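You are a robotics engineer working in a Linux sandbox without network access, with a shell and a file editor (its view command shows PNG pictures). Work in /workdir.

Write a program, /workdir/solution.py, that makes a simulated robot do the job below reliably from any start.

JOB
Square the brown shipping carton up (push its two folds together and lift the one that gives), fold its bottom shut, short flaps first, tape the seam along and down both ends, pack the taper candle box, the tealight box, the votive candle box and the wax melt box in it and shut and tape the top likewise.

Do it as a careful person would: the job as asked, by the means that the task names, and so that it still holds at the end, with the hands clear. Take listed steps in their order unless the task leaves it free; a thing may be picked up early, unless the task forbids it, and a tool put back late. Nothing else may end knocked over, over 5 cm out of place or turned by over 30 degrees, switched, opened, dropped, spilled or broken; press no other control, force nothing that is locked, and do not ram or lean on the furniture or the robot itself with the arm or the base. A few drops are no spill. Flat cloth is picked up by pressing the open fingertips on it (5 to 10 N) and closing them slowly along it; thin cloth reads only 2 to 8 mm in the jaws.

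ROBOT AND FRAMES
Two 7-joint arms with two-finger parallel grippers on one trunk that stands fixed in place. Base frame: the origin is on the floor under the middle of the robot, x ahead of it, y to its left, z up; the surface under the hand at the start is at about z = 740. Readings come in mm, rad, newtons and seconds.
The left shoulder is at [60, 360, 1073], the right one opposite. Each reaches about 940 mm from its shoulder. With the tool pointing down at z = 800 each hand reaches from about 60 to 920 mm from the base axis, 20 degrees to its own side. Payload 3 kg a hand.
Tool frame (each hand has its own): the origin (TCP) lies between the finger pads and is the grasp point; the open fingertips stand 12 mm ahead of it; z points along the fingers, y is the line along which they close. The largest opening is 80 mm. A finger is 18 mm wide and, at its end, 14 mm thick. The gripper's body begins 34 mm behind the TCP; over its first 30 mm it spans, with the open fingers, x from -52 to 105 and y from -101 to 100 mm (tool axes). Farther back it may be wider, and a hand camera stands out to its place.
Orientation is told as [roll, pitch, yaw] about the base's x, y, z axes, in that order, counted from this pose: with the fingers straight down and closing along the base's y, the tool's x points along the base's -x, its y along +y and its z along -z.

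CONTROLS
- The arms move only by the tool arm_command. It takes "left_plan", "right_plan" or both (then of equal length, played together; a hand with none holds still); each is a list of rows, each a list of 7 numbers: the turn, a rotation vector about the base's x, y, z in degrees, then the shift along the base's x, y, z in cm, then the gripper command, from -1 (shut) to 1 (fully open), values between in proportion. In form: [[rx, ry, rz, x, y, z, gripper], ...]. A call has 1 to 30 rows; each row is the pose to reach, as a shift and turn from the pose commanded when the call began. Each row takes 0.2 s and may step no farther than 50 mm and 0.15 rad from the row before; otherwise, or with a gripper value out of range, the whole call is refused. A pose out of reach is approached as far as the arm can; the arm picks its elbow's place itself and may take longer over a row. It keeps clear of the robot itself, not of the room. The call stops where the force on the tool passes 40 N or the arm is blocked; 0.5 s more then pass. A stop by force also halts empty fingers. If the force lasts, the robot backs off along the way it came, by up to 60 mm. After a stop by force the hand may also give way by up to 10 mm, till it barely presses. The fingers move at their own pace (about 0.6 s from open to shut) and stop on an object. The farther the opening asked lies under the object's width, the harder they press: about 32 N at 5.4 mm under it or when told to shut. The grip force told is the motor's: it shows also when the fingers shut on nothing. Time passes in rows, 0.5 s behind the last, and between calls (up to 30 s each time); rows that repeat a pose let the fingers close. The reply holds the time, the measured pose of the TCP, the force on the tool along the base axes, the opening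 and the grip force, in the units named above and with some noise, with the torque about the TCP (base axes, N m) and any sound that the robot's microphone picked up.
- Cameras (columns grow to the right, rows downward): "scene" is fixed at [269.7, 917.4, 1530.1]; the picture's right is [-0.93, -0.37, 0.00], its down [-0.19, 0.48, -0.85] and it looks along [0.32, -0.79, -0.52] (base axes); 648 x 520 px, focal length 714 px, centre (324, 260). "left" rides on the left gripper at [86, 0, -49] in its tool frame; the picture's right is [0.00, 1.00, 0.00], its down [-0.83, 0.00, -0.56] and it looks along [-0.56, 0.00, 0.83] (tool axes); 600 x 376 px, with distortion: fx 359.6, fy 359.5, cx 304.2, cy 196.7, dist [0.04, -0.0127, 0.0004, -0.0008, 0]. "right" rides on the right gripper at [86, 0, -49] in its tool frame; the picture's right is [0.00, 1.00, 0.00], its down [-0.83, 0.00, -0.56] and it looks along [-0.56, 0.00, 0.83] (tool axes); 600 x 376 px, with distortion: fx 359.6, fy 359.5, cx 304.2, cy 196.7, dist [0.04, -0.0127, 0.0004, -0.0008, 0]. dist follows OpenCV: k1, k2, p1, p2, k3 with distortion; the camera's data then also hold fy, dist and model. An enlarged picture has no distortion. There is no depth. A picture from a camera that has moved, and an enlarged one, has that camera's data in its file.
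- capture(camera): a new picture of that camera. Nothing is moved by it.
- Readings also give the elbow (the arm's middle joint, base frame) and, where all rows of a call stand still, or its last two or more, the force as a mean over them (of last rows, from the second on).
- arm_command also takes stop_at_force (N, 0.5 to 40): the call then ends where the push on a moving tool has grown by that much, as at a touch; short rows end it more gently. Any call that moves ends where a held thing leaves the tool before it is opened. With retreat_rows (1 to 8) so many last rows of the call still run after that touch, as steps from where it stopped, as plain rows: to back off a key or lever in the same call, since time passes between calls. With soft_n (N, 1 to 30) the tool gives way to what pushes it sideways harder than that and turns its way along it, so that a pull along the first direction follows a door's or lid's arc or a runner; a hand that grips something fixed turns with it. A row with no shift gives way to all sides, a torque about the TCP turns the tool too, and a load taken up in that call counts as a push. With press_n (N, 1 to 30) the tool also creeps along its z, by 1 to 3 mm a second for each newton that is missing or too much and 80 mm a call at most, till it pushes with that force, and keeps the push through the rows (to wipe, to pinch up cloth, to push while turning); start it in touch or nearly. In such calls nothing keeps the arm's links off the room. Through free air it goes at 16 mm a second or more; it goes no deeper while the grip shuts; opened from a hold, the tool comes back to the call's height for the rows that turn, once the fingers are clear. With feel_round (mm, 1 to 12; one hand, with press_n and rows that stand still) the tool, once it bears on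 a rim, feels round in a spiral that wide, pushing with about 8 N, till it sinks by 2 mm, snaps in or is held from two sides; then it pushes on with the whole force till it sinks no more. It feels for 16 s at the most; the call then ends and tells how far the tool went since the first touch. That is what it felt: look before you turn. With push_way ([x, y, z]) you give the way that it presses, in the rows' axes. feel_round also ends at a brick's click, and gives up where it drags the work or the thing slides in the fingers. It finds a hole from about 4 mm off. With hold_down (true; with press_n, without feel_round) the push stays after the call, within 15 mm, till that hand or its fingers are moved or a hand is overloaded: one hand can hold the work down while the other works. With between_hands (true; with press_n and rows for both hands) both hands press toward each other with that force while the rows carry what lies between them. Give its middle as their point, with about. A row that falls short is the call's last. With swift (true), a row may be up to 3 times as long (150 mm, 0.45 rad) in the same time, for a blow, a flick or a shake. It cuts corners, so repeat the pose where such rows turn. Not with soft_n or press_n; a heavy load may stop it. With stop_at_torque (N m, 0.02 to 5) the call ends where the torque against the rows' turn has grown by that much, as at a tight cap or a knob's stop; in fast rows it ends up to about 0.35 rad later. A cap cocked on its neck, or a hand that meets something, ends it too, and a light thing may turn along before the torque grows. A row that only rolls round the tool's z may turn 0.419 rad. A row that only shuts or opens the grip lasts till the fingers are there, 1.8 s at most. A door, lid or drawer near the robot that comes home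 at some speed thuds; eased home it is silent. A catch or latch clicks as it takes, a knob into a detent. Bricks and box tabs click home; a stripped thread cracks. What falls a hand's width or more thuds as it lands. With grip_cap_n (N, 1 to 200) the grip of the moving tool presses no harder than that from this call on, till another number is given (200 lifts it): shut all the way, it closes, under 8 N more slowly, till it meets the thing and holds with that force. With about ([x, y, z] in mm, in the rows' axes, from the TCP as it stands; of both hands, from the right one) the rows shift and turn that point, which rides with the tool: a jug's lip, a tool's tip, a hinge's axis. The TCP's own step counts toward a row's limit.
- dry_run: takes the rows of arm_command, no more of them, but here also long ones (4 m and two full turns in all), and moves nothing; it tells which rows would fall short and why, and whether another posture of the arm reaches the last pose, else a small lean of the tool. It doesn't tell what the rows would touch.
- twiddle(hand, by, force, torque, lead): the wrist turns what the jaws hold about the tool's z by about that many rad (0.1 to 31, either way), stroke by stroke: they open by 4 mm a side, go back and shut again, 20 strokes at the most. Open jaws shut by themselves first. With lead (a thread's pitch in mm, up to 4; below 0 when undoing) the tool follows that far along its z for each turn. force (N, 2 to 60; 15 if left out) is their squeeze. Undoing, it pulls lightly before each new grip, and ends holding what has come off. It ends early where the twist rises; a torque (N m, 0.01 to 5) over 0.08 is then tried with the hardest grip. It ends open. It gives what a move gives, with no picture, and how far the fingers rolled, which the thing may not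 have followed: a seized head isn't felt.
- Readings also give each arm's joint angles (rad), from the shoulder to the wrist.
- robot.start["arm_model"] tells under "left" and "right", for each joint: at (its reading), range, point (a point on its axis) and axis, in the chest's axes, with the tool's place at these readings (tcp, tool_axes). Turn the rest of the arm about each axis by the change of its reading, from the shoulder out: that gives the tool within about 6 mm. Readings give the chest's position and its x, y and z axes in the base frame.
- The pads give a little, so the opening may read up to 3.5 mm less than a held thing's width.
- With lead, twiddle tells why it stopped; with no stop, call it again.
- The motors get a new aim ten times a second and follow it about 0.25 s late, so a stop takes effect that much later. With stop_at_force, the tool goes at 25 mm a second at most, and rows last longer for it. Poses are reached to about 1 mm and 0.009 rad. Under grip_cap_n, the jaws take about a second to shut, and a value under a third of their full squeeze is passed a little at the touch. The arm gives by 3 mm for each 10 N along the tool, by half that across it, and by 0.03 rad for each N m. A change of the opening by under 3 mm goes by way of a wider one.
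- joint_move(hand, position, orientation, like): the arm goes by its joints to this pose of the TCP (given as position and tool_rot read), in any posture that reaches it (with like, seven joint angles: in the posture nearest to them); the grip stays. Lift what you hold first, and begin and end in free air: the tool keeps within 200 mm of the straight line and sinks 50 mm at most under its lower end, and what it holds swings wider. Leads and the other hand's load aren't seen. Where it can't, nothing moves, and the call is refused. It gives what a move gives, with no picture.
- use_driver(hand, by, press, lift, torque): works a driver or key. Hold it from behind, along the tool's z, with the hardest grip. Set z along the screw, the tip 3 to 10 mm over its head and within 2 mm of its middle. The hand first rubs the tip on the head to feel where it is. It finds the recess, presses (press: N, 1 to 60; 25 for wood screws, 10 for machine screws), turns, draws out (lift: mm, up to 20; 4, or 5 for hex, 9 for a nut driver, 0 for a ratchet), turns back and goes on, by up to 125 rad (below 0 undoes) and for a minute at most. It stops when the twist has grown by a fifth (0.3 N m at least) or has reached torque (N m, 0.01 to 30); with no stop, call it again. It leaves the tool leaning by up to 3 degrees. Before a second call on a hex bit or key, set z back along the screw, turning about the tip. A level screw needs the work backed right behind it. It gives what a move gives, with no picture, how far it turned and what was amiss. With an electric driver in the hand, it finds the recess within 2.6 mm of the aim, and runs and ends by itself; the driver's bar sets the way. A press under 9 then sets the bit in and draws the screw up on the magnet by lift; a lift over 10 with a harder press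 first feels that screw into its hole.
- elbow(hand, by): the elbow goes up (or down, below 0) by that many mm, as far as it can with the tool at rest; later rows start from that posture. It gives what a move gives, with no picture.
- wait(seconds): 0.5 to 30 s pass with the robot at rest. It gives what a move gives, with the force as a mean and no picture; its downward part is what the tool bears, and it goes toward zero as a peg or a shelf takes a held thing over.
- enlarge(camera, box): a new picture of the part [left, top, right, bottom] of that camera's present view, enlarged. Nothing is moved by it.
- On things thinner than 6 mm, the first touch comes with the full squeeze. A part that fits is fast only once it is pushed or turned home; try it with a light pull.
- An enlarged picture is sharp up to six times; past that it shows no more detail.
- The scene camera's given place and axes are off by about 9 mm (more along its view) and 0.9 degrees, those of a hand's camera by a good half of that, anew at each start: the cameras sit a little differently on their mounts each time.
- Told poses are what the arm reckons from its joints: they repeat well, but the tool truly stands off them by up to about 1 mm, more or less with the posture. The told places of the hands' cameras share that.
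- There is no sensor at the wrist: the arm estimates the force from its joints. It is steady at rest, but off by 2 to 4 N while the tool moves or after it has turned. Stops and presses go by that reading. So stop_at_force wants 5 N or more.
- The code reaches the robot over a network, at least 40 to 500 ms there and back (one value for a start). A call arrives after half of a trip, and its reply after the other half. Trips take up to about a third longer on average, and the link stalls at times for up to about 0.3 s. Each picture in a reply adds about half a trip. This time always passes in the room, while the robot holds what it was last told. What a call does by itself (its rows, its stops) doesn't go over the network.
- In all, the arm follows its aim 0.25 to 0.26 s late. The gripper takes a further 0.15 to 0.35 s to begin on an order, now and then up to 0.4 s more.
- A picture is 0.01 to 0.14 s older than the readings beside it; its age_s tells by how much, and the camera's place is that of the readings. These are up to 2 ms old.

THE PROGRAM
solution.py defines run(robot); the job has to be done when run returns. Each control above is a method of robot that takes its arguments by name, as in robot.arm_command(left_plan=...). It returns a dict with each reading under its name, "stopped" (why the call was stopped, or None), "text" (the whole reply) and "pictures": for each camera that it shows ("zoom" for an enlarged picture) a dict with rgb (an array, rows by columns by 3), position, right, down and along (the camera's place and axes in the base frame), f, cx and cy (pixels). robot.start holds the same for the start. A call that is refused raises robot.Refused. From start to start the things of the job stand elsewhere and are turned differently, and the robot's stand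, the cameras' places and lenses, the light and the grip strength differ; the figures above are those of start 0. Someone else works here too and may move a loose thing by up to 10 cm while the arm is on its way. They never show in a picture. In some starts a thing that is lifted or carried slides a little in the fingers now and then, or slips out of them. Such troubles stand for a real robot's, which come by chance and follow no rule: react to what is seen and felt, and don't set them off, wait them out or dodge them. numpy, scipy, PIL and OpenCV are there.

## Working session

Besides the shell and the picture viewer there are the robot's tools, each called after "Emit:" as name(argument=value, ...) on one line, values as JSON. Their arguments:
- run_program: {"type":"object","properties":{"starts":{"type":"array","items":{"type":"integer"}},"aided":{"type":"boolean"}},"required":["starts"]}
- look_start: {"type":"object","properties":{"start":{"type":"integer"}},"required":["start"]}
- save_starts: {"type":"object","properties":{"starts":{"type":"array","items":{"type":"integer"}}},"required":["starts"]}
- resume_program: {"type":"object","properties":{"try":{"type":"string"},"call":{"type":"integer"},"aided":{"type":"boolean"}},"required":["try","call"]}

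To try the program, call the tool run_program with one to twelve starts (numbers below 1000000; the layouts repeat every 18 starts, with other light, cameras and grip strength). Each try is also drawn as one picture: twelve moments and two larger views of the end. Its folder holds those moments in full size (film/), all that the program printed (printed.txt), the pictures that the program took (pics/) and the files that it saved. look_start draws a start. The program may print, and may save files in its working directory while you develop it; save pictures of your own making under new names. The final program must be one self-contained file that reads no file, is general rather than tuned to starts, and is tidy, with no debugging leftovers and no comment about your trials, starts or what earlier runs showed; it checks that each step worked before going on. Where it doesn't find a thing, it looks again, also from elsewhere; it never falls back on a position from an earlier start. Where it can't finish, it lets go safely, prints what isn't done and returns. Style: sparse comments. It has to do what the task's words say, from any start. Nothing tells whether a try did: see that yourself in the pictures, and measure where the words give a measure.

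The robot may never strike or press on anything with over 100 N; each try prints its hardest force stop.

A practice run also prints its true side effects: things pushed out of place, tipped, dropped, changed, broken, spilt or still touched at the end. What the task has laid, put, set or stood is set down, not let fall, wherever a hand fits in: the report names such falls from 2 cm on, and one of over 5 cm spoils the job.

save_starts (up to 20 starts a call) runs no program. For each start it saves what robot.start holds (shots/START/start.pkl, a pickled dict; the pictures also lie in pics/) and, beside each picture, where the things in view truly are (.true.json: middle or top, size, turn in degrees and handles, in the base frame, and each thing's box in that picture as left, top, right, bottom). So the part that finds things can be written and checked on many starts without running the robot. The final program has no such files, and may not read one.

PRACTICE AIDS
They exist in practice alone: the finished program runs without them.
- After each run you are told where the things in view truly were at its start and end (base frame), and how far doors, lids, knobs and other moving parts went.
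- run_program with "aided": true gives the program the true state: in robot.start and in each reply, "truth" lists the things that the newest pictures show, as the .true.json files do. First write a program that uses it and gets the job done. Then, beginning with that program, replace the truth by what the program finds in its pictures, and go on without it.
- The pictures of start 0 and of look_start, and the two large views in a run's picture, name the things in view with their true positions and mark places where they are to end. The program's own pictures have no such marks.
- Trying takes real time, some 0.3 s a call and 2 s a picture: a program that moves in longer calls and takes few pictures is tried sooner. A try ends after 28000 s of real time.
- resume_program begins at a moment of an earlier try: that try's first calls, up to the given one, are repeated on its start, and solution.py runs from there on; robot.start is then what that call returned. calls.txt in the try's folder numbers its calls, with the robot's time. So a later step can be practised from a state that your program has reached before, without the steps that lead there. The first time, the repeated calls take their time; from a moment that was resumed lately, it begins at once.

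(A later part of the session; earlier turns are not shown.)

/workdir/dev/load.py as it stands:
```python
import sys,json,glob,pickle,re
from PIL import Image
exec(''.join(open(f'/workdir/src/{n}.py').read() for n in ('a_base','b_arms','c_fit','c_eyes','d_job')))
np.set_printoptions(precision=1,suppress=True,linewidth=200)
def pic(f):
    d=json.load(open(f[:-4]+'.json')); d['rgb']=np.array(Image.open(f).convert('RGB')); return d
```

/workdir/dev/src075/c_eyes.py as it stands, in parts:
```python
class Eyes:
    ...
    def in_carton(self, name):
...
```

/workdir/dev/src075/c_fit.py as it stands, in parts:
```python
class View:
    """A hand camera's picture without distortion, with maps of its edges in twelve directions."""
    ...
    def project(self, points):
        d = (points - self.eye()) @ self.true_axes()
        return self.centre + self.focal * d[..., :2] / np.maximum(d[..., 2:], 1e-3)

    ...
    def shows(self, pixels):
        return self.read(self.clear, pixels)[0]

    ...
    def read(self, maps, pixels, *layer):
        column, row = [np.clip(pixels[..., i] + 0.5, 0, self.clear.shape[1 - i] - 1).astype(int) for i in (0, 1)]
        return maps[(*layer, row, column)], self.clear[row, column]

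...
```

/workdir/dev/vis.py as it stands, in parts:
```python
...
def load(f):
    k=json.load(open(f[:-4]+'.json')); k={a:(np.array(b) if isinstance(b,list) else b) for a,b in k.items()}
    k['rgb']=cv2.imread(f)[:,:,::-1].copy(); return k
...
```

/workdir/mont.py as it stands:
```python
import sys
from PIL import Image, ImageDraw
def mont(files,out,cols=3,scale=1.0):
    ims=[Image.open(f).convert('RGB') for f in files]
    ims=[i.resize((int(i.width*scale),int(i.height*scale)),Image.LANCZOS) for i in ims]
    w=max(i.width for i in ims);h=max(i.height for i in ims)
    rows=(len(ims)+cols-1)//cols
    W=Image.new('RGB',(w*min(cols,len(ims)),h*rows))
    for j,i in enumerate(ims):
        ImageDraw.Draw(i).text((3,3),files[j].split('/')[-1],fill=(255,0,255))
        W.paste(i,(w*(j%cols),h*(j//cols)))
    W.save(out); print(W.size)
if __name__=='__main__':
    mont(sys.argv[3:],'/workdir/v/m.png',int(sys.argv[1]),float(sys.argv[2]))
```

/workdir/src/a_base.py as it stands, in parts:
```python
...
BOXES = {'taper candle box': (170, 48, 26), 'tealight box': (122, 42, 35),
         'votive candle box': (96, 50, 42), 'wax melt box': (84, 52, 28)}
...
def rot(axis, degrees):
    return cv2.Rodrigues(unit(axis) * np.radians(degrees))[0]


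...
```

View /workdir/v/m.png

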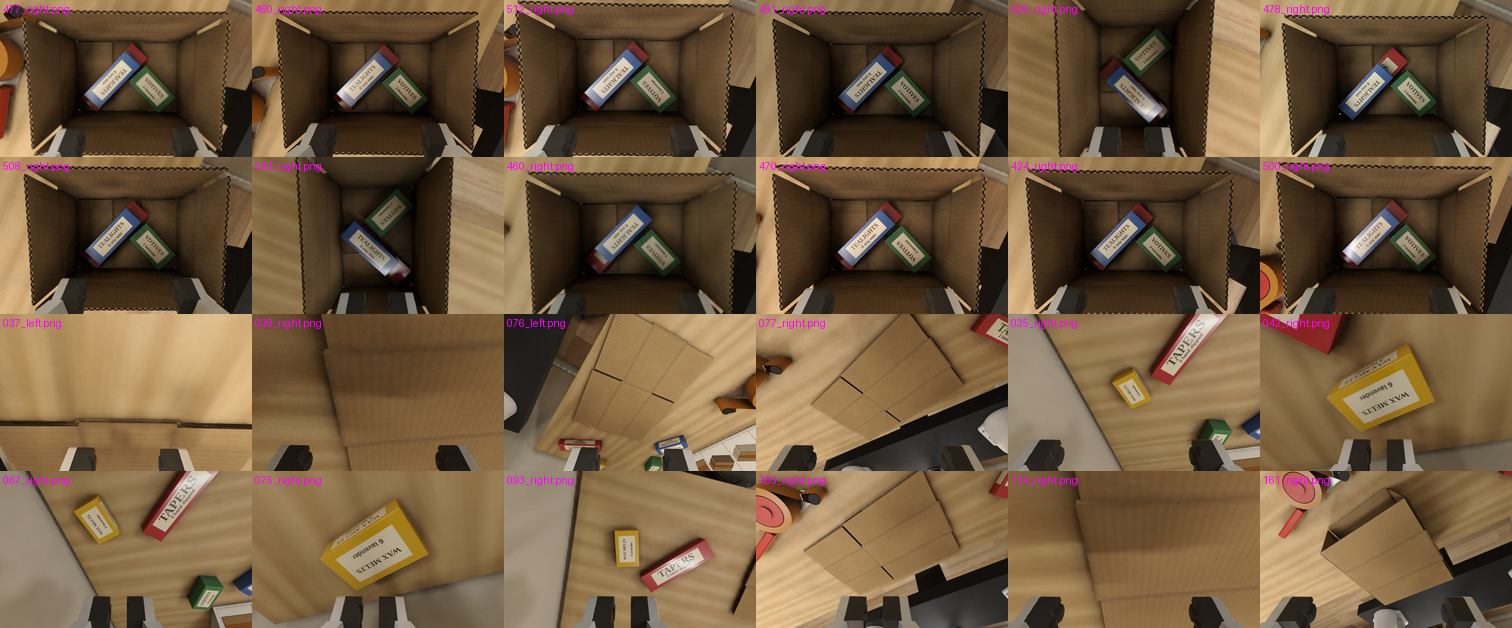

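Emit:
run_program(starts=[164,165,166,167,168,169])

```text
start 164: the program ran to its end; ended at 1121 s after 583 calls; force stops 0; side effects: none; picture: runs/076_start164/film.png
truly, at the start (base frame, mm): brown shipping carton middle [530.0, 55.0, 742.0], turned -90.0 degrees; taper candle box middle [435.0, -343.0, 753.0], turned 113.0 degrees; brown shipping carton inside top [485.0, 55.0, 828.0], turned -90.0 degrees; tealight box middle [583.0, -304.0, 757.0], turned -93.0 degrees; votive candle box middle [837.0, -135.0, 761.0], turned -135.0 degrees; wax melt box middle [704.0, -440.0, 754.0], turned 137.0 degrees; brown shipping carton left top flap middle [620.0, 90.0, 749.0], turned to 0.0 degrees (shut 90.0, open 0.0); brown shipping carton left wall middle [530.0, 90.0, 749.0], turned to 2.0 degrees (shut 90.0, open 0.0); red tape gun middle [754.0, 221.0, 769.0], turned -80.0 degrees; brown shipping carton front top flap middle [624.0, 55.0, 742.0], turned to 0.0 degrees (shut 90.0, open 0.0); brown shipping carton right wall middle [530.0, -150.0, 745.0], turned to 2.0 degrees (shut 90.0, open 0.0); brown shipping carton right top flap middle [620.0, -150.0, 745.0], turned to -0.0 degrees (shut 90.0, open 0.0); brown shipping carton back wall middle [530.0, -115.0, 752.0], turned to 178.0 degrees (shut 90.0, open 0.0); brown shipping carton left bottom flap middle [440.0, 90.0, 749.0], turned to 0.0 degrees (shut 90.0, open 0.0); brown shipping carton back bottom flap middle [436.0, -115.0, 752.0], turned to 0.0 degrees (shut 90.0, open 0.0); brown shipping carton back top flap middle [624.0, -115.0, 752.0], turned to 0.0 degrees (shut 90.0, open 0.0)
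truly, at the end (base frame, mm): brown shipping carton middle [469.0, 118.0, 792.0], turned 21.0 degrees; brown shipping carton back top flap middle [517.0, -3.0, 843.0], turned to 90.3 degrees (shut 90.0, open 0.0); brown shipping carton back wall middle [532.0, -44.0, 792.0], turned to 90.8 degrees (shut 90.0, open 0.0); brown shipping carton right top flap middle [574.0, 64.0, 839.0], turned to 90.0 degrees (shut 90.0, open 0.0)
truly, parts that move: brown shipping carton left top flap turns from 90 (shut) to 0 (open) degrees: 0 at the start, 0 to 103.8 on the way, 90 at the end; brown shipping carton left wall turns from 90 (shut) to 0 (open) degrees: 2 at the start, 2 to 133.2 on the way, 89.2 at the end; brown shipping carton front top flap turns from 90 (shut) to 0 (open) degrees: 0 at the start, -0.3 to 90.3 on the way, 90.2 at the end; brown shipping carton right wall turns from 90 (shut) to 0 (open) degrees: 2 at the start, 2 to 89.9 on the way, 89.2 at the end; brown shipping carton right top flap turns from 90 (shut) to 0 (open) degrees: -0 at the start, -0 to 110 on the way, 90 at the end; brown shipping carton back wall turns from 90 (shut) to 0 (open) degrees: 178 at the start, 46.8 to 178 on the way, 90.8 at the end; brown shipping carton left bottom flap turns from 90 (shut) to 0 (open) degrees: 0 at the start, 0 to 120.8 on the way, 89.7 at the end; brown shipping carton back bottom flap turns from 90 (shut) to 0 (open) degrees: 0 at the start, -3 to 90.3 on the way, 90 at the end

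start 165: the program ran to its end; ended at 323 s after 180 calls; force stops 0; side effects: none; picture: runs/076_start165/film.png
truly, at the start (base frame, mm): brown shipping carton middle [562.0, 153.0, 742.0], turned -105.0 degrees; taper candle box middle [600.0, -254.0, 753.0], turned 5.0 degrees; brown shipping carton inside top [519.0, 165.0, 828.0], turned -105.0 degrees; tealight box middle [705.0, -76.0, 757.0], turned -89.0 degrees; votive candle box middle [773.0, -277.0, 761.0], turned -140.0 degrees; wax melt box middle [841.0, -57.0, 754.0], turned -128.0 degrees; brown shipping carton left bottom flap middle [484.0, 210.0, 749.0], turned to 0.0 degrees (shut 90.0, open 0.0); brown shipping carton front bottom flap middle [471.0, 177.0, 742.0], turned to 0.0 degrees (shut 90.0, open 0.0); brown shipping carton left wall middle [571.0, 187.0, 749.0], turned to 2.0 degrees (shut 90.0, open 0.0); brown shipping carton left top flap middle [658.0, 164.0, 749.0], turned to 0.0 degrees (shut 90.0, open 0.0); brown shipping carton front top flap middle [652.0, 129.0, 742.0], turned to 0.0 degrees (shut 90.0, open 0.0); brown shipping carton back bottom flap middle [428.0, 13.0, 752.0], turned to 0.0 degrees (shut 90.0, open 0.0); brown shipping carton back wall middle [518.0, -11.0, 752.0], turned to 178.0 degrees (shut 90.0, open 0.0); brown shipping carton back top flap middle [609.0, -35.0, 752.0], turned to 0.0 degrees (shut 90.0, open 0.0); red tape gun middle [766.0, 293.0, 769.0], turned -84.0 degrees
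truly, at the end (base frame, mm): brown shipping carton middle [562.0, 153.0, 742.0], turned -105.0 degrees; taper candle box middle [600.0, -254.0, 753.0], turned 5.0 degrees; brown shipping carton inside top [519.0, 165.0, 828.0], turned -105.0 degrees; tealight box middle [705.0, -76.0, 757.0], turned -89.0 degrees; votive candle box middle [773.0, -277.0, 761.0], turned -140.0 degrees; wax melt box middle [841.0, -57.0, 754.0], turned -128.0 degrees; brown shipping carton right top flap middle [597.0, -68.0, 745.0], turned to -0.0 degrees (shut 90.0, open 0.0); brown shipping carton left bottom flap middle [484.0, 210.0, 749.0], turned to 0.0 degrees (shut 90.0, open 0.0); brown shipping carton right wall middle [509.0, -45.0, 745.0], turned to 2.0 degrees (shut 90.0, open 0.0); brown shipping carton back top flap middle [609.0, -35.0, 752.0], turned to 0.0 degrees (shut 90.0, open 0.0); brown shipping carton back wall middle [518.0, -11.0, 752.0], turned to 178.0 degrees (shut 90.0, open 0.0); brown shipping carton left wall middle [571.0, 187.0, 749.0], turned to 2.0 degrees (shut 90.0, open 0.0)
truly, parts that move: brown shipping carton left bottom flap turns from 90 (shut) to 0 (open) degrees: 0 at the start, 0 to 0 on the way, 0 at the end; brown shipping carton front bottom flap turns from 90 (shut) to 0 (open) degrees: 0 at the start, 0 to 0 on the way, 0 at the end; brown shipping carton left wall turns from 90 (shut) to 0 (open) degrees: 2 at the start, 2 to 2 on the way, 2 at the end; brown shipping carton left top flap turns from 90 (shut) to 0 (open) degrees: 0 at the start, 0 to 0 on the way, 0 at the end; brown shipping carton front top flap turns from 90 (shut) to 0 (open) degrees: 0 at the start, 0 to 0 on the way, 0 at the end; brown shipping carton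 back bottom flap turns from 90 (shut) to 0 (open) degrees: 0 at the start, 0 to 0 on the way, 0 at the end; brown shipping carton back wall turns from 90 (shut) to 0 (open) degrees: 178 at the start, 178 to 178 on the way, 178 at the end; brown shipping carton back top flap turns from 90 (shut) to 0 (open) degrees: 0 at the start, 0 to 0 on the way, 0 at the end
Bringing the boxes within reach: the wax melt box was not found.
Bringing the boxes within reach: the wax melt box was not found.
Bringing the boxes within reach: stopped in row 10 (right hand): the arm was blocked (forearm on something outside); the commanded pose is now the measured one.
Bringing the boxes within reach: stopped in row 10 (right hand): the arm was blocked (forearm on something outside); the commanded pose is now the measured one.
Bringing the boxes within reach: stopped in row 12 (right hand): the arm was blocked; the commanded pose is now the measured one.
Bringing the boxes within reach: the wax melt box was not found.
Not done: bringing the boxes within reach; squaring the carton; standing it bottom up; folding and taping the bottom; putting the tape gun down; turning the carton over; packing the taper candle box; packing the tealight box; packing the votive candle box; packing the wax melt box; folding and taping the top; putting the tape gun back; taking the hands away.

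start 166: the program ran to its end; ended at 1150 s after 605 calls; force stops 0; side effects: none; picture: runs/076_start166/film.png
truly, at the start (base frame, mm): brown shipping carton middle [530.0, 105.0, 742.0], turned -90.0 degrees; taper candle box middle [564.0, -319.0, 753.0], turned 118.0 degrees; brown shipping carton inside top [485.0, 105.0, 828.0], turned -90.0 degrees; tealight box middle [818.0, -17.0, 757.0], turned 93.0 degrees; votive candle box middle [725.0, -66.0, 761.0], turned -173.0 degrees; wax melt box middle [702.0, -293.0, 754.0], turned 58.0 degrees; brown shipping carton right wall middle [530.0, -100.0, 745.0], turned to 2.0 degrees (shut 90.0, open 0.0); brown shipping carton back wall middle [530.0, -65.0, 752.0], turned to 178.0 degrees (shut 90.0, open 0.0); brown shipping carton right top flap middle [620.0, -100.0, 745.0], turned to -0.0 degrees (shut 90.0, open 0.0); brown shipping carton back top flap middle [624.0, -65.0, 752.0], turned to 0.0 degrees (shut 90.0, open 0.0); brown shipping carton back bottom flap middle [436.0, -65.0, 752.0], turned to 0.0 degrees (shut 90.0, open 0.0); red tape gun middle [754.0, 271.0, 769.0], turned -80.0 degrees; brown shipping carton left top flap middle [620.0, 140.0, 749.0], turned to 0.0 degrees (shut 90.0, open 0.0); brown shipping carton left wall middle [530.0, 140.0, 749.0], turned to 2.0 degrees (shut 90.0, open 0.0); brown shipping carton front top flap middle [624.0, 105.0, 742.0], turned to 0.0 degrees (shut 90.0, open 0.0); brown shipping carton left bottom flap middle [440.0, 140.0, 749.0], turned to 0.0 degrees (shut 90.0, open 0.0)
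truly, at the end (base frame, mm): brown shipping carton middle [462.0, 105.0, 792.0], turned 19.0 degrees; brown shipping carton back top flap middle [507.0, -17.0, 843.0], turned to 90.3 degrees (shut 90.0, open 0.0); brown shipping carton back wall middle [521.0, -58.0, 792.0], turned to 90.8 degrees (shut 90.0, open 0.0); brown shipping carton left top flap middle [417.0, -2.0, 839.0], turned to 90.0 degrees (shut 90.0, open 0.0); brown shipping carton right top flap middle [566.0, 49.0, 839.0], turned to 90.0 degrees (shut 90.0, open 0.0); brown shipping carton left wall middle [376.0, -16.0, 792.0], turned to 89.2 degrees (shut 90.0, open 0.0); brown shipping carton front top flap middle [476.0, 65.0, 843.0], turned to 90.2 degrees (shut 90.0, open 0.0)
truly, parts that move: brown shipping carton right wall turns from 90 (shut) to 0 (open) degrees: 2 at the start, 2 to 89.9 on the way, 89.2 at the end; brown shipping carton back wall turns from 90 (shut) to 0 (open) degrees: 178 at the start, 47.7 to 178 on the way, 90.8 at the end; brown shipping carton right top flap turns from 90 (shut) to 0 (open) degrees: -0 at the start, -0 to 110.1 on the way, 90 at the end; brown shipping carton back top flap turns from 90 (shut) to 0 (open) degrees: 0 at the start, -2.9 to 90.3 on the way, 90.3 at the end; brown shipping carton back bottom flap turns from 90 (shut) to 0 (open) degrees: 0 at the start, -2.9 to 90.3 on the way, 90 at the end; brown shipping carton left top flap turns from 90 (shut) to 0 (open) degrees: 0 at the start, 0 to 103.7 on the way, 90 at the end; brown shipping carton left wall turns from 90 (shut) to 0 (open) degrees: 2 at the start, 2 to 132.3 on the way, 89.2 at the end; brown shipping carton front top flap turns from 90 (shut) to 0 (open) degrees: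 0 at the start, -0.6 to 90.3 on the way, 90.2 at the end

start 167: the program ran to its end; ended at 1265 s after 655 calls; force stops 0; side effects: none; picture: runs/076_start167/film.png
truly, at the start (base frame, mm): brown shipping carton middle [593.0, 44.0, 742.0], turned -84.0 degrees; taper candle box middle [550.0, -336.0, 753.0], turned 5.0 degrees; brown shipping carton inside top [549.0, 40.0, 829.0], turned -84.0 degrees; tealight box middle [883.0, -181.0, 757.0], turned 161.0 degrees; votive candle box middle [755.0, -278.0, 761.0], turned 14.0 degrees; wax melt box middle [761.0, -384.0, 754.0], turned 8.0 degrees; brown shipping carton right wall middle [614.0, -160.0, 745.0], turned to 2.0 degrees (shut 90.0, open 0.0); brown shipping carton right bottom flap middle [524.0, -169.0, 745.0], turned to -0.0 degrees (shut 90.0, open 0.0); brown shipping carton back wall middle [610.0, -125.0, 752.0], turned to 178.0 degrees (shut 90.0, open 0.0); brown shipping carton back bottom flap middle [517.0, -134.0, 752.0], turned to 0.0 degrees (shut 90.0, open 0.0); brown shipping carton right top flap middle [703.0, -151.0, 745.0], turned to -0.0 degrees (shut 90.0, open 0.0); brown shipping carton left bottom flap middle [501.0, 70.0, 749.0], turned to 0.0 degrees (shut 90.0, open 0.0); brown shipping carton back top flap middle [704.0, -116.0, 752.0], turned to 0.0 degrees (shut 90.0, open 0.0); brown shipping carton left wall middle [590.0, 79.0, 749.0], turned to 2.0 degrees (shut 90.0, open 0.0); brown shipping carton front bottom flap middle [500.0, 35.0, 742.0], turned to -0.0 degrees (shut 90.0, open 0.0); brown shipping carton left top flap middle [680.0, 88.0, 749.0], turned to 0.0 degrees (shut 90.0, open 0.0)
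truly, at the end (base frame, mm): brown shipping carton middle [500.0, 134.0, 792.0], turned 22.0 degrees; brown shipping carton back top flap middle [551.0, 13.0, 843.0], turned to 90.3 degrees (shut 90.0, open 0.0); brown shipping carton back wall middle [567.0, -27.0, 792.0], turned to 90.7 degrees (shut 90.0, open 0.0); brown shipping carton left top flap middle [460.0, 24.0, 839.0], turned to 90.0 degrees (shut 90.0, open 0.0); brown shipping carton front top flap middle [516.0, 94.0, 843.0], turned to 90.2 degrees (shut 90.0, open 0.0); brown shipping carton left wall middle [421.0, 7.0, 792.0], turned to 89.3 degrees (shut 90.0, open 0.0)
truly, parts that move: brown shipping carton right wall turns from 90 (shut) to 0 (open) degrees: 2 at the start, 2 to 89.9 on the way, 89.3 at the end; brown shipping carton right bottom flap turns from 90 (shut) to 0 (open) degrees: -0 at the start, -0 to 120.5 on the way, 89.7 at the end; brown shipping carton back wall turns from 90 (shut) to 0 (open) degrees: 178 at the start, 46.8 to 178 on the way, 90.7 at the end; brown shipping carton back bottom flap turns from 90 (shut) to 0 (open) degrees: 0 at the start, -3.1 to 90.3 on the way, 90 at the end; brown shipping carton right top flap turns from 90 (shut) to 0 (open) degrees: -0 at the start, -0 to 110.2 on the way, 90 at the end; brown shipping carton left bottom flap turns from 90 (shut) to 0 (open) degrees: 0 at the start, 0 to 122 on the way, 89.7 at the end; brown shipping carton back top flap turns from 90 (shut) to 0 (open) degrees: 0 at the start, -2 to 90.3 on the way, 90.3 at the end; brown shipping carton left wall turns from 90 (shut) to 0 (open) degrees: 2 at the start, 2 to 133.2 on the way, 89.3 at the end
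Packing the taper candle box: stopped in row 6 (right hand): the held thing left the tool; the commanded pose is now the measured one.
Packing the wax melt box: stopped in row 6 (right hand): the held thing left the tool; the commanded pose is now the measured one.

start 168: the program ran to its end; ended at 1331 s after 591 calls; force stops 0; side effects: none; picture: runs/076_start168/film.png
truly, at the start (base frame, mm): brown shipping carton middle [506.0, 102.0, 742.0], turned -87.0 degrees; taper candle box middle [548.0, -289.0, 753.0], turned -166.0 degrees; brown shipping carton inside top [462.0, 99.0, 829.0], turned -87.0 degrees; tealight box middle [738.0, -105.0, 757.0], turned 129.0 degrees; votive candle box middle [769.0, -256.0, 761.0], turned -101.0 degrees; wax melt box middle [524.0, -452.0, 754.0], turned -92.0 degrees; brown shipping carton left wall middle [504.0, 137.0, 749.0], turned to 2.0 degrees (shut 90.0, open 0.0); brown shipping carton left top flap middle [594.0, 143.0, 749.0], turned to 0.0 degrees (shut 90.0, open 0.0); brown shipping carton front top flap middle [600.0, 108.0, 742.0], turned to -0.0 degrees (shut 90.0, open 0.0); red tape gun middle [683.0, 258.0, 769.0], turned -76.0 degrees; brown shipping carton right top flap middle [608.0, -97.0, 745.0], turned to -0.0 degrees (shut 90.0, open 0.0); brown shipping carton left bottom flap middle [414.0, 132.0, 749.0], turned to 0.0 degrees (shut 90.0, open 0.0); brown shipping carton right wall middle [519.0, -103.0, 745.0], turned to 2.0 degrees (shut 90.0, open 0.0); brown shipping carton front bottom flap middle [412.0, 96.0, 742.0], turned to -0.0 degrees (shut 90.0, open 0.0); brown shipping carton back top flap middle [610.0, -62.0, 752.0], turned to 0.0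 degrees (shut 90.0, open 0.0); brown shipping carton back wall middle [516.0, -68.0, 752.0], turned to 178.0 degrees (shut 90.0, open 0.0)
truly, at the end (base frame, mm): brown shipping carton middle [454.0, 101.0, 792.0], turned 20.0 degrees; brown shipping carton back top flap middle [502.0, -20.0, 843.0], turned to 90.3 degrees (shut 90.0, open 0.0); brown shipping carton back wall middle [517.0, -61.0, 792.0], turned to 90.7 degrees (shut 90.0, open 0.0); brown shipping carton left top flap middle [412.0, -7.0, 839.0], turned to 90.0 degrees (shut 90.0, open 0.0); brown shipping carton right top flap middle [559.0, 48.0, 839.0], turned to 90.0 degrees (shut 90.0, open 0.0); brown shipping carton left wall middle [371.0, -22.0, 792.0], turned to 89.3 degrees (shut 90.0, open 0.0); brown shipping carton front top flap middle [469.0, 61.0, 843.0], turned to 90.2 degrees (shut 90.0, open 0.0); red tape gun middle [683.0, 256.0, 769.0], turned -76.0 degrees
truly, parts that move: brown shipping carton left wall turns from 90 (shut) to 0 (open) degrees: 2 at the start, 2 to 133.5 on the way, 89.3 at the end; brown shipping carton left top flap turns from 90 (shut) to 0 (open) degrees: 0 at the start, 0 to 103.8 on the way, 90 at the end; brown shipping carton front top flap turns from 90 (shut) to 0 (open) degrees: -0 at the start, -0.3 to 90.3 on the way, 90.2 at the end; brown shipping carton right top flap turns from 90 (shut) to 0 (open) degrees: -0 at the start, -0 to 110 on the way, 90 at the end; brown shipping carton left bottom flap turns from 90 (shut) to 0 (open) degrees: 0 at the start, 0 to 120.7 on the way, 89.7 at the end; brown shipping carton right wall turns from 90 (shut) to 0 (open) degrees: 2 at the start, 2 to 89.9 on the way, 89.3 at the end; brown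 shipping carton front bottom flap turns from 90 (shut) to 0 (open) degrees: -0 at the start, -1.5 to 90.3 on the way, 90 at the end; brown shipping carton back top flap turns from 90 (shut) to 0 (open) degrees: 0 at the start, -2.1 to 90.3 on the way, 90.3 at the end

start 169: the program ran to its end; ended at 1148 s after 604 calls; force stops 0; side effects: none; picture: runs/076_start169/film.png
truly, at the start (base frame, mm): brown shipping carton middle [545.0, 81.0, 742.0], turned -80.0 degrees; taper candle box middle [408.0, -386.0, 753.0], turned 141.0 degrees; brown shipping carton inside top [501.0, 73.0, 828.0], turned -80.0 degrees; tealight box middle [810.0, -28.0, 757.0], turned 76.0 degrees; votive candle box middle [646.0, -272.0, 761.0], turned 14.0 degrees; wax melt box middle [820.0, -380.0, 754.0], turned -7.0 degrees; brown shipping carton left wall middle [539.0, 116.0, 749.0], turned to 2.0 degrees (shut 90.0, open 0.0); brown shipping carton left bottom flap middle [450.0, 100.0, 749.0], turned to 0.0 degrees (shut 90.0, open 0.0); brown shipping carton left top flap middle [627.0, 132.0, 749.0], turned to 0.0 degrees (shut 90.0, open 0.0); brown shipping carton front bottom flap middle [452.0, 65.0, 742.0], turned to 0.0 degrees (shut 90.0, open 0.0); brown shipping carton front top flap middle [637.0, 98.0, 742.0], turned to 0.0 degrees (shut 90.0, open 0.0); brown shipping carton right wall middle [581.0, -121.0, 745.0], turned to 2.0 degrees (shut 90.0, open 0.0); brown shipping carton back wall middle [575.0, -86.0, 752.0], turned to 178.0 degrees (shut 90.0, open 0.0); brown shipping carton right top flap middle [669.0, -105.0, 745.0], turned to -0.0 degrees (shut 90.0, open 0.0); red tape gun middle [767.0, 278.0, 769.0],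 turned -99.0 degrees; brown shipping carton back bottom flap middle [482.0, -102.0, 752.0], turned to 0.0 degrees (shut 90.0, open 0.0)
truly, at the end (base frame, mm): brown shipping carton middle [465.0, 111.0, 792.0], turned 21.0 degrees; brown shipping carton back top flap middle [514.0, -10.0, 843.0], turned to 90.3 degrees (shut 90.0, open 0.0); brown shipping carton back wall middle [529.0, -51.0, 792.0], turned to 90.8 degrees (shut 90.0, open 0.0); brown shipping carton left top flap middle [424.0, 2.0, 839.0], turned to 90.0 degrees (shut 90.0, open 0.0); brown shipping carton right top flap middle [571.0, 58.0, 839.0], turned to 90.0 degrees (shut 90.0, open 0.0); brown shipping carton front top flap middle [480.0, 71.0, 843.0], turned to 90.2 degrees (shut 90.0, open 0.0)
truly, parts that move: brown shipping carton left wall turns from 90 (shut) to 0 (open) degrees: 2 at the start, 2 to 135 on the way, 89.2 at the end; brown shipping carton left bottom flap turns from 90 (shut) to 0 (open) degrees: 0 at the start, 0 to 120.3 on the way, 89.7 at the end; brown shipping carton left top flap turns from 90 (shut) to 0 (open) degrees: 0 at the start, 0 to 103.6 on the way, 90 at the end; brown shipping carton front bottom flap turns from 90 (shut) to 0 (open) degrees: 0 at the start, -1.5 to 90.3 on the way, 90 at the end; brown shipping carton front top flap turns from 90 (shut) to 0 (open) degrees: 0 at the start, -0.4 to 90.3 on the way, 90.2 at the end; brown shipping carton right wall turns from 90 (shut) to 0 (open) degrees: 2 at the start, 2 to 89.9 on the way, 89.2 at the end; brown shipping carton back wall turns from 90 (shut) to 0 (open) degrees: 178 at the start, 45 to 178 on the way, 90.8 at the end; brown shipping carton right top flap turns from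 90 (shut) to 0 (open) degrees: -0 at the start, -0 to 110.1 on the way, 90 at the end
```

```bash
cd /workdir; ls runs/076_start165/pics/*.png | xargs -n1 basename | tr '\n' ' '; python3 mont.py 4 0.55 $(ls runs/076_start165/pics/*.png | sed -n '4,7p;12,15p'); sed -n '40,125p' runs/076_start165/calls.txt | awk '{printf "%s:%s ",$1,substr($4,1,4)}'
```

```text
000_left.png 000_right.png 000_scene.png 004_left.png 006_right.png 010_left.png 011_right.png 015_left.png 016_right.png 020_left.png 021_right.png 028_right.png 032_right.png 035_right.png 039_right.png 043_right.png 048_right.png 062_right.png 073_right.png 077_right.png 080_right.png 084_right.png 087_right.png 091_right.png 103_right.png 113_right.png 116_right.png 120_right.png 123_right.png 137_right.png 140_right.png 144_right.png 147_right.png 160_right.png 163_right.png 166_right.png 170_right.png 182_right.png 185_right.png 189_right.png 192_right.png 195_right.png 200_right.png 211_right.png (1320, 412)
40:arm_ 41:arm_ 42:arm_ 43:arm_ 44:arm_ 45:arm_ 46:elbo 47:arm_ 48:wait 49:capt 50:elbo 51:arm_ 52:arm_ 53:arm_ 54:arm_ 55:arm_ 56:arm_ 57:wait 58:capt 59:arm_ 60:wait 61:capt 62:arm_ 63:wait 64:capt 65:arm_ 66:wait 67:capt 68:arm_ 69:wait 70:capt 71:arm_ 72:wait 73:capt 74:arm_ 75:arm_ 76:arm_ 77:arm_ 78:arm_ 79:arm_ 80:arm_ 81:arm_ 82:wait 83:capt 84:arm_ 85:arm_ 86:arm_ 87:arm_ 88:arm_ 89:arm_ 90:wait 91:capt 92:arm_ 93:wait 94:capt 95:arm_ 96:wait 97:capt 98:arm_ 99:wait 100:capt 101:arm_ 102:elbo 103:arm_ 104:elbo 105:arm_ 106:arm_ 107:arm_ 108:arm_ 109:arm_ 110:arm_ 111:wait 112:capt 113:arm_ 114:wait 115:capt 116:arm_ 117:wait 118:capt 119:arm_ 120:wait 121:capt 122:arm_ 123:elbo 124:arm_ 125:arm_ 
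```

View /workdir/v/m.png

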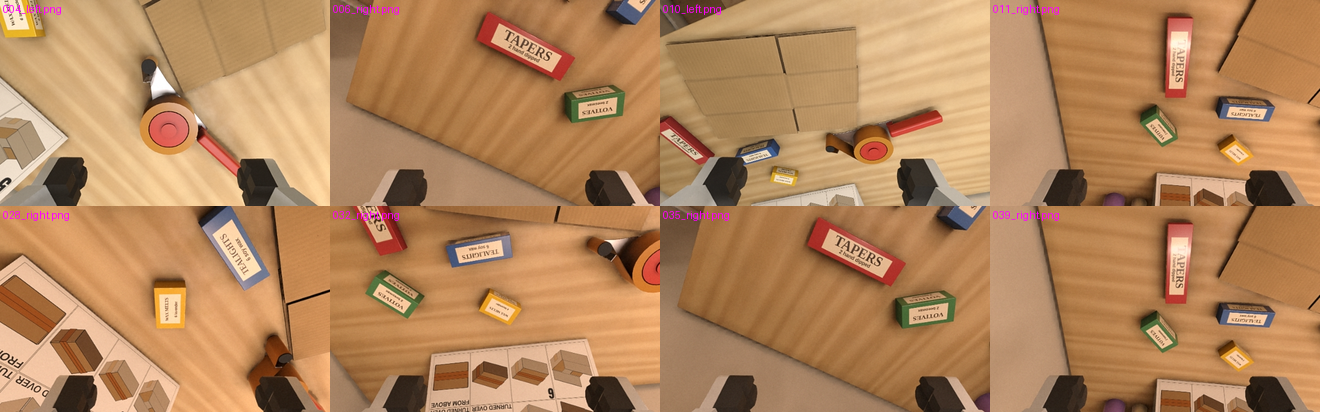

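```bash
cd /workdir && ls shots | tr '\n' ' '; cat > dev/cast.py <<'EOF'
exec(open('/workdir/dev/load.py').read())
from multiprocessing import Pool
T={}
for d in glob.glob('/workdir/shots/*'):
    for f in glob.glob(d+'/**/*.true.json',recursive=True):
        j=json.load(open(f)); j=j if isinstance(j,list) else j.get('things',j.get('truth'))
        for t in j:
            if t['name'] in BOXES: T.setdefault(int(d.split('/')[-1])%18,{})[t['name']]=t
def one(d):
    n=int(d.split('start')[-1]); out=[]
    for h in (L,R):
        fs=sorted(glob.glob(f'{d}/pics/*{h}.png'))[1:5]
        V=[View(pic(f),np.zeros(6)) for f in fs]
        med=[np.median(v.tint[v.clear],0) for v in V]; px={}
        for name,t in T[n%18].items():
            c=np.array(t['centre'])+(np.array(list(itertools.product((-.5,.5),repeat=3)))*BOXES[name])@rot(Z,t['yaw']).T
            for v in V:
                p=v.project(c)
                if v.shows(p).all():
                    m=cv2.fillConvexPoly(np.zeros(v.clear.shape,np.uint8),cv2.convexHull(p.astype(np.int32)),1)>0
                    px.setdefault(name,[]).append(v.tint[m])
        out.append(dict(n=n,h=h,med=np.array(med),px=px,all=np.concatenate([v.tint[v.clear][::40] for v in V])))
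    return out
ds={d.split('start')[-1]:d for d in sorted(glob.glob('/workdir/runs/06[1-8]_*')+glob.glob('/workdir/runs/07[56]_*')) if int(d.split('start')[-1])>=100 or '062' in d}
with Pool() as p: r=sum(p.map(one,list(ds.values())),[])
pickle.dump(r,open('/workdir/dev/cast.pkl','wb')); print(len(r))
EOF
time python3 dev/cast.py; cat > /tmp/t.py <<'EOF'
import pickle,numpy as np
np.set_printoptions(precision=2,suppress=True,linewidth=200)
r=pickle.load(open('/workdir/dev/cast.pkl','rb'))
M=np.array([np.median(x['all'],0) for x in r]); print('table',np.percentile(M,[0,5,50,95,100],axis=0).T,[ (x['h'],m) for x,m in zip(r,M) if x['n']==165])
for name,d in (('taper candle box',(1,-.5)),('tealight box',(-1,-1)),('votive candle box',(-1,0)),('wax melt box',(-.3,1))):
    P=[];
    for x,m in zip(r,M):
        for t in x['px'].get(name,[]):
            s=t@d; lo,hi=np.percentile(s,[70,85]); P.append(np.r_[t[(s>=lo)&(s<=hi)].mean(0),m])
    P=np.array(P); print(name,len(P)); print(' raw',*np.percentile(P[:,:2],[0,2,50,98,100],axis=0).T); print(' rel',*np.percentile(P[:,:2]-P[:,2:]+np.median(M,0),[0,2,50,98,100],axis=0).T)
EOF
python3 /tmp/t.py
```

```text
0 1 10 11 12 13 14 15 16 17 2 3 4 5 6 7 8 9 148
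table [[0.05 0.15 0.19 0.22 0.33]
 [0.28 0.3  0.36 0.41 0.45]] [('left', array([0.2 , 0.33], dtype=float32)), ('right', array([0.33, 0.45], dtype=float32))]
taper candle box 200
 raw [0.41 0.5  0.9  1.04 1.06] [0.03 0.06 0.15 0.26 0.31]
 rel [0.41 0.5  0.91 1.04 1.04] [0.03 0.06 0.13 0.28 0.28]
tealight box 197
 raw [-0.37 -0.26 -0.18 -0.01  0.05] [-0.38 -0.37 -0.29 -0.13 -0.07]
 rel [-0.29 -0.24 -0.19 -0.05 -0.03] [-0.38 -0.36 -0.29 -0.15 -0.11]
votive candle box 183
 raw [-0.46 -0.42 -0.34 -0.13 -0.06] [0.15 0.31 0.48 0.54 0.58]
 rel [-0.42 -0.4  -0.35 -0.15 -0.06] [0.13 0.29 0.47 0.53 0.55]
wax melt box 169
 raw [0.12 0.16 0.27 0.36 0.37] [0.68 0.73 1.16 1.3  1.33]
 rel [0.18 0.21 0.26 0.34 0.37] [0.71 0.73 1.15 1.27 1.29]
real	1m57.851s
user	3m29.613s
sys	0m4.077s
```

```bash
cd /workdir && cat > /tmp/t.py <<'EOF'
exec(open('/workdir/dev/load.py').read())
np.set_printoptions(precision=2)
r=pickle.load(open('/workdir/dev/cast.pkl','rb'))
C={(x['n'],x['h']):np.median(x['all'],0)-(0.19,0.36) for x in r}
print(sorted([(round(float(np.abs(c).max()),2),k) for k,c in C.items()])[-6:])
tests={'taper candle box':[lambda a,b:(a>.28)&(b<.45*a)],
'tealight box':[lambda a,b:(a<-.12)&(b<-.14),lambda a,b:(a<-.05)&(b<-.08)],
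'votive candle box':[lambda a,b:(a<-.15)&(b>.05),lambda a,b:(a<-.1)&(b>.05)],
'wax melt box':[lambda a,b,k=k,m=m:(b>m)&(a<k*b)&(a>0) for k,m in ((.24,.8),(.28,.75),(.32,.7))]}
for name,fs in tests.items():
    for f in fs:
        print(name,*[np.percentile([f(*(t-w*C[x['n'],x['h']]).T).mean() for x in r for t in x['px'].get(name,[])],[0,2,10,50]) for w in (0,1)])
big={}
for d in sorted(glob.glob('runs/06[5-7]_*')):
    n=int(d.split('start')[-1])
    for f in sorted(glob.glob(d+'/look_*in_carton.pkl')):
        k=pickle.load(open(f,'rb')); rgb=k['pics'][R]['rgb']
        r_,g,b=cv2.split(np.log(cv2.GaussianBlur(rgb.astype(np.float32),(0,0),1)+8)); t=(np.dstack([r_-g,g-b])-C[n,R])[70:300,160:460]
        for i,(name,fs) in enumerate(tests.items()):
            for j,fn in enumerate(fs):
                m=cv2.morphologyEx(fn(t[...,0],t[...,1]).astype(np.uint8),cv2.MORPH_CLOSE,np.ones((5,5))); s=cv2.connectedComponentsWithStats(m)[2][1:,4].max(initial=0)
                if k['stage']<=7+i: big.setdefault((name[:5],j,k['stage']==7+i),[]).append(int(s))
for k,v in sorted(big.items()): print(k,sorted(v)[:8] if k[2] else sorted(v)[-4:])
EOF
python3 /tmp/t.py
```

```text
[(0.07, (167, 'left')), (0.07, (168, 'right')), (0.08, (24, 'left')), (0.09, (145, 'left')), (0.14, (114, 'right')), (0.14, (165, 'right'))]
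taper candle box [0.21 0.28 0.31 0.4 ] [0.21 0.23 0.3  0.41]
tealight box [0.   0.09 0.16 0.32] [0.1  0.13 0.18 0.32]
tealight box [0.   0.16 0.27 0.39] [0.19 0.23 0.27 0.38]
votive candle box [0.11 0.2  0.29 0.44] [0.12 0.22 0.3  0.44]
votive candle box [0.17 0.26 0.32 0.47] [0.17 0.27 0.33 0.47]
wax melt box [0.   0.   0.06 0.25] [0.   0.01 0.05 0.25]
wax melt box [0.   0.09 0.19 0.32] [0.1  0.14 0.19 0.32]
wax melt box [0.1  0.18 0.24 0.38] [0.16 0.21 0.26 0.38]
('taper', 0, True) [0, 0, 0, 0, 0, 0, 3, 5]
('teali', 0, False) [0, 0, 0, 0]
('teali', 0, True) [0, 0, 969, 1025, 1137, 1180, 1251, 1339]
('teali', 1, False) [0, 0, 0, 0]
('teali', 1, True) [0, 0, 1818, 1954, 1971, 2026, 2225, 2387]
('votiv', 0, False) [0, 0, 0, 0]
('votiv', 0, True) [2638, 2647, 2650, 2724, 2737, 2755, 2763, 2793]
('votiv', 1, False) [0, 0, 0, 0]
('votiv', 1, True) [2841, 2851, 2853, 2951, 2965, 2975, 2975, 2977]
('wax m', 0, False) [0, 0, 0, 0]
('wax m', 0, True) [0, 0, 0, 0, 1051, 1180, 1246, 1404]
('wax m', 1, False) [0, 0, 0, 0]
('wax m', 1, True) [0, 0, 0, 0, 2456, 2561, 2665, 2686]
('wax m', 2, False) [0, 0, 0, 0]
('wax m', 2, True) [0, 0, 0, 0, 3029, 3030, 3084, 3104]
```

```bash
cd /workdir && wc -l src/*.py && diff -r src dev/src075 && echo same && grep -n "tint\|coloured" src/*.py
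```

```text
  183 src/a_base.py
  204 src/b_arms.py
  279 src/c_eyes.py
  294 src/c_fit.py
  808 src/d_job.py
   79 src/t_truth.py
   80 src/z_dev.py
 1927 total
same
src/c_eyes.py:88:        found, masks = [], [view.coloured(COLOURS[name]) for view in views]
src/c_eyes.py:119:        seen = np.array([view.read(view.coloured('red'), view.project(grid)) for view in views])
src/c_eyes.py:271:            tint, inside = view.read(view.tint, view.project(lanes))
src/c_eyes.py:272:            middle = np.median(tint[:, 4:], 1)
src/c_eyes.py:273:            unlike = np.min([np.linalg.norm(middle - tint[:, side].mean(1), axis=1) for side in ([0, 1], [2, 3])], 0)
src/c_fit.py:25:        self.tint = np.dstack([r - g, g - b])
src/c_fit.py:65:    def coloured(self, colour):
src/c_fit.py:66:        a, b = cv2.split(self.tint)
src/c_fit.py:72:        mask = cv2.morphologyEx(self.coloured(colour).astype(np.uint8), cv2.MORPH_CLOSE, np.ones((5, 5)))
```

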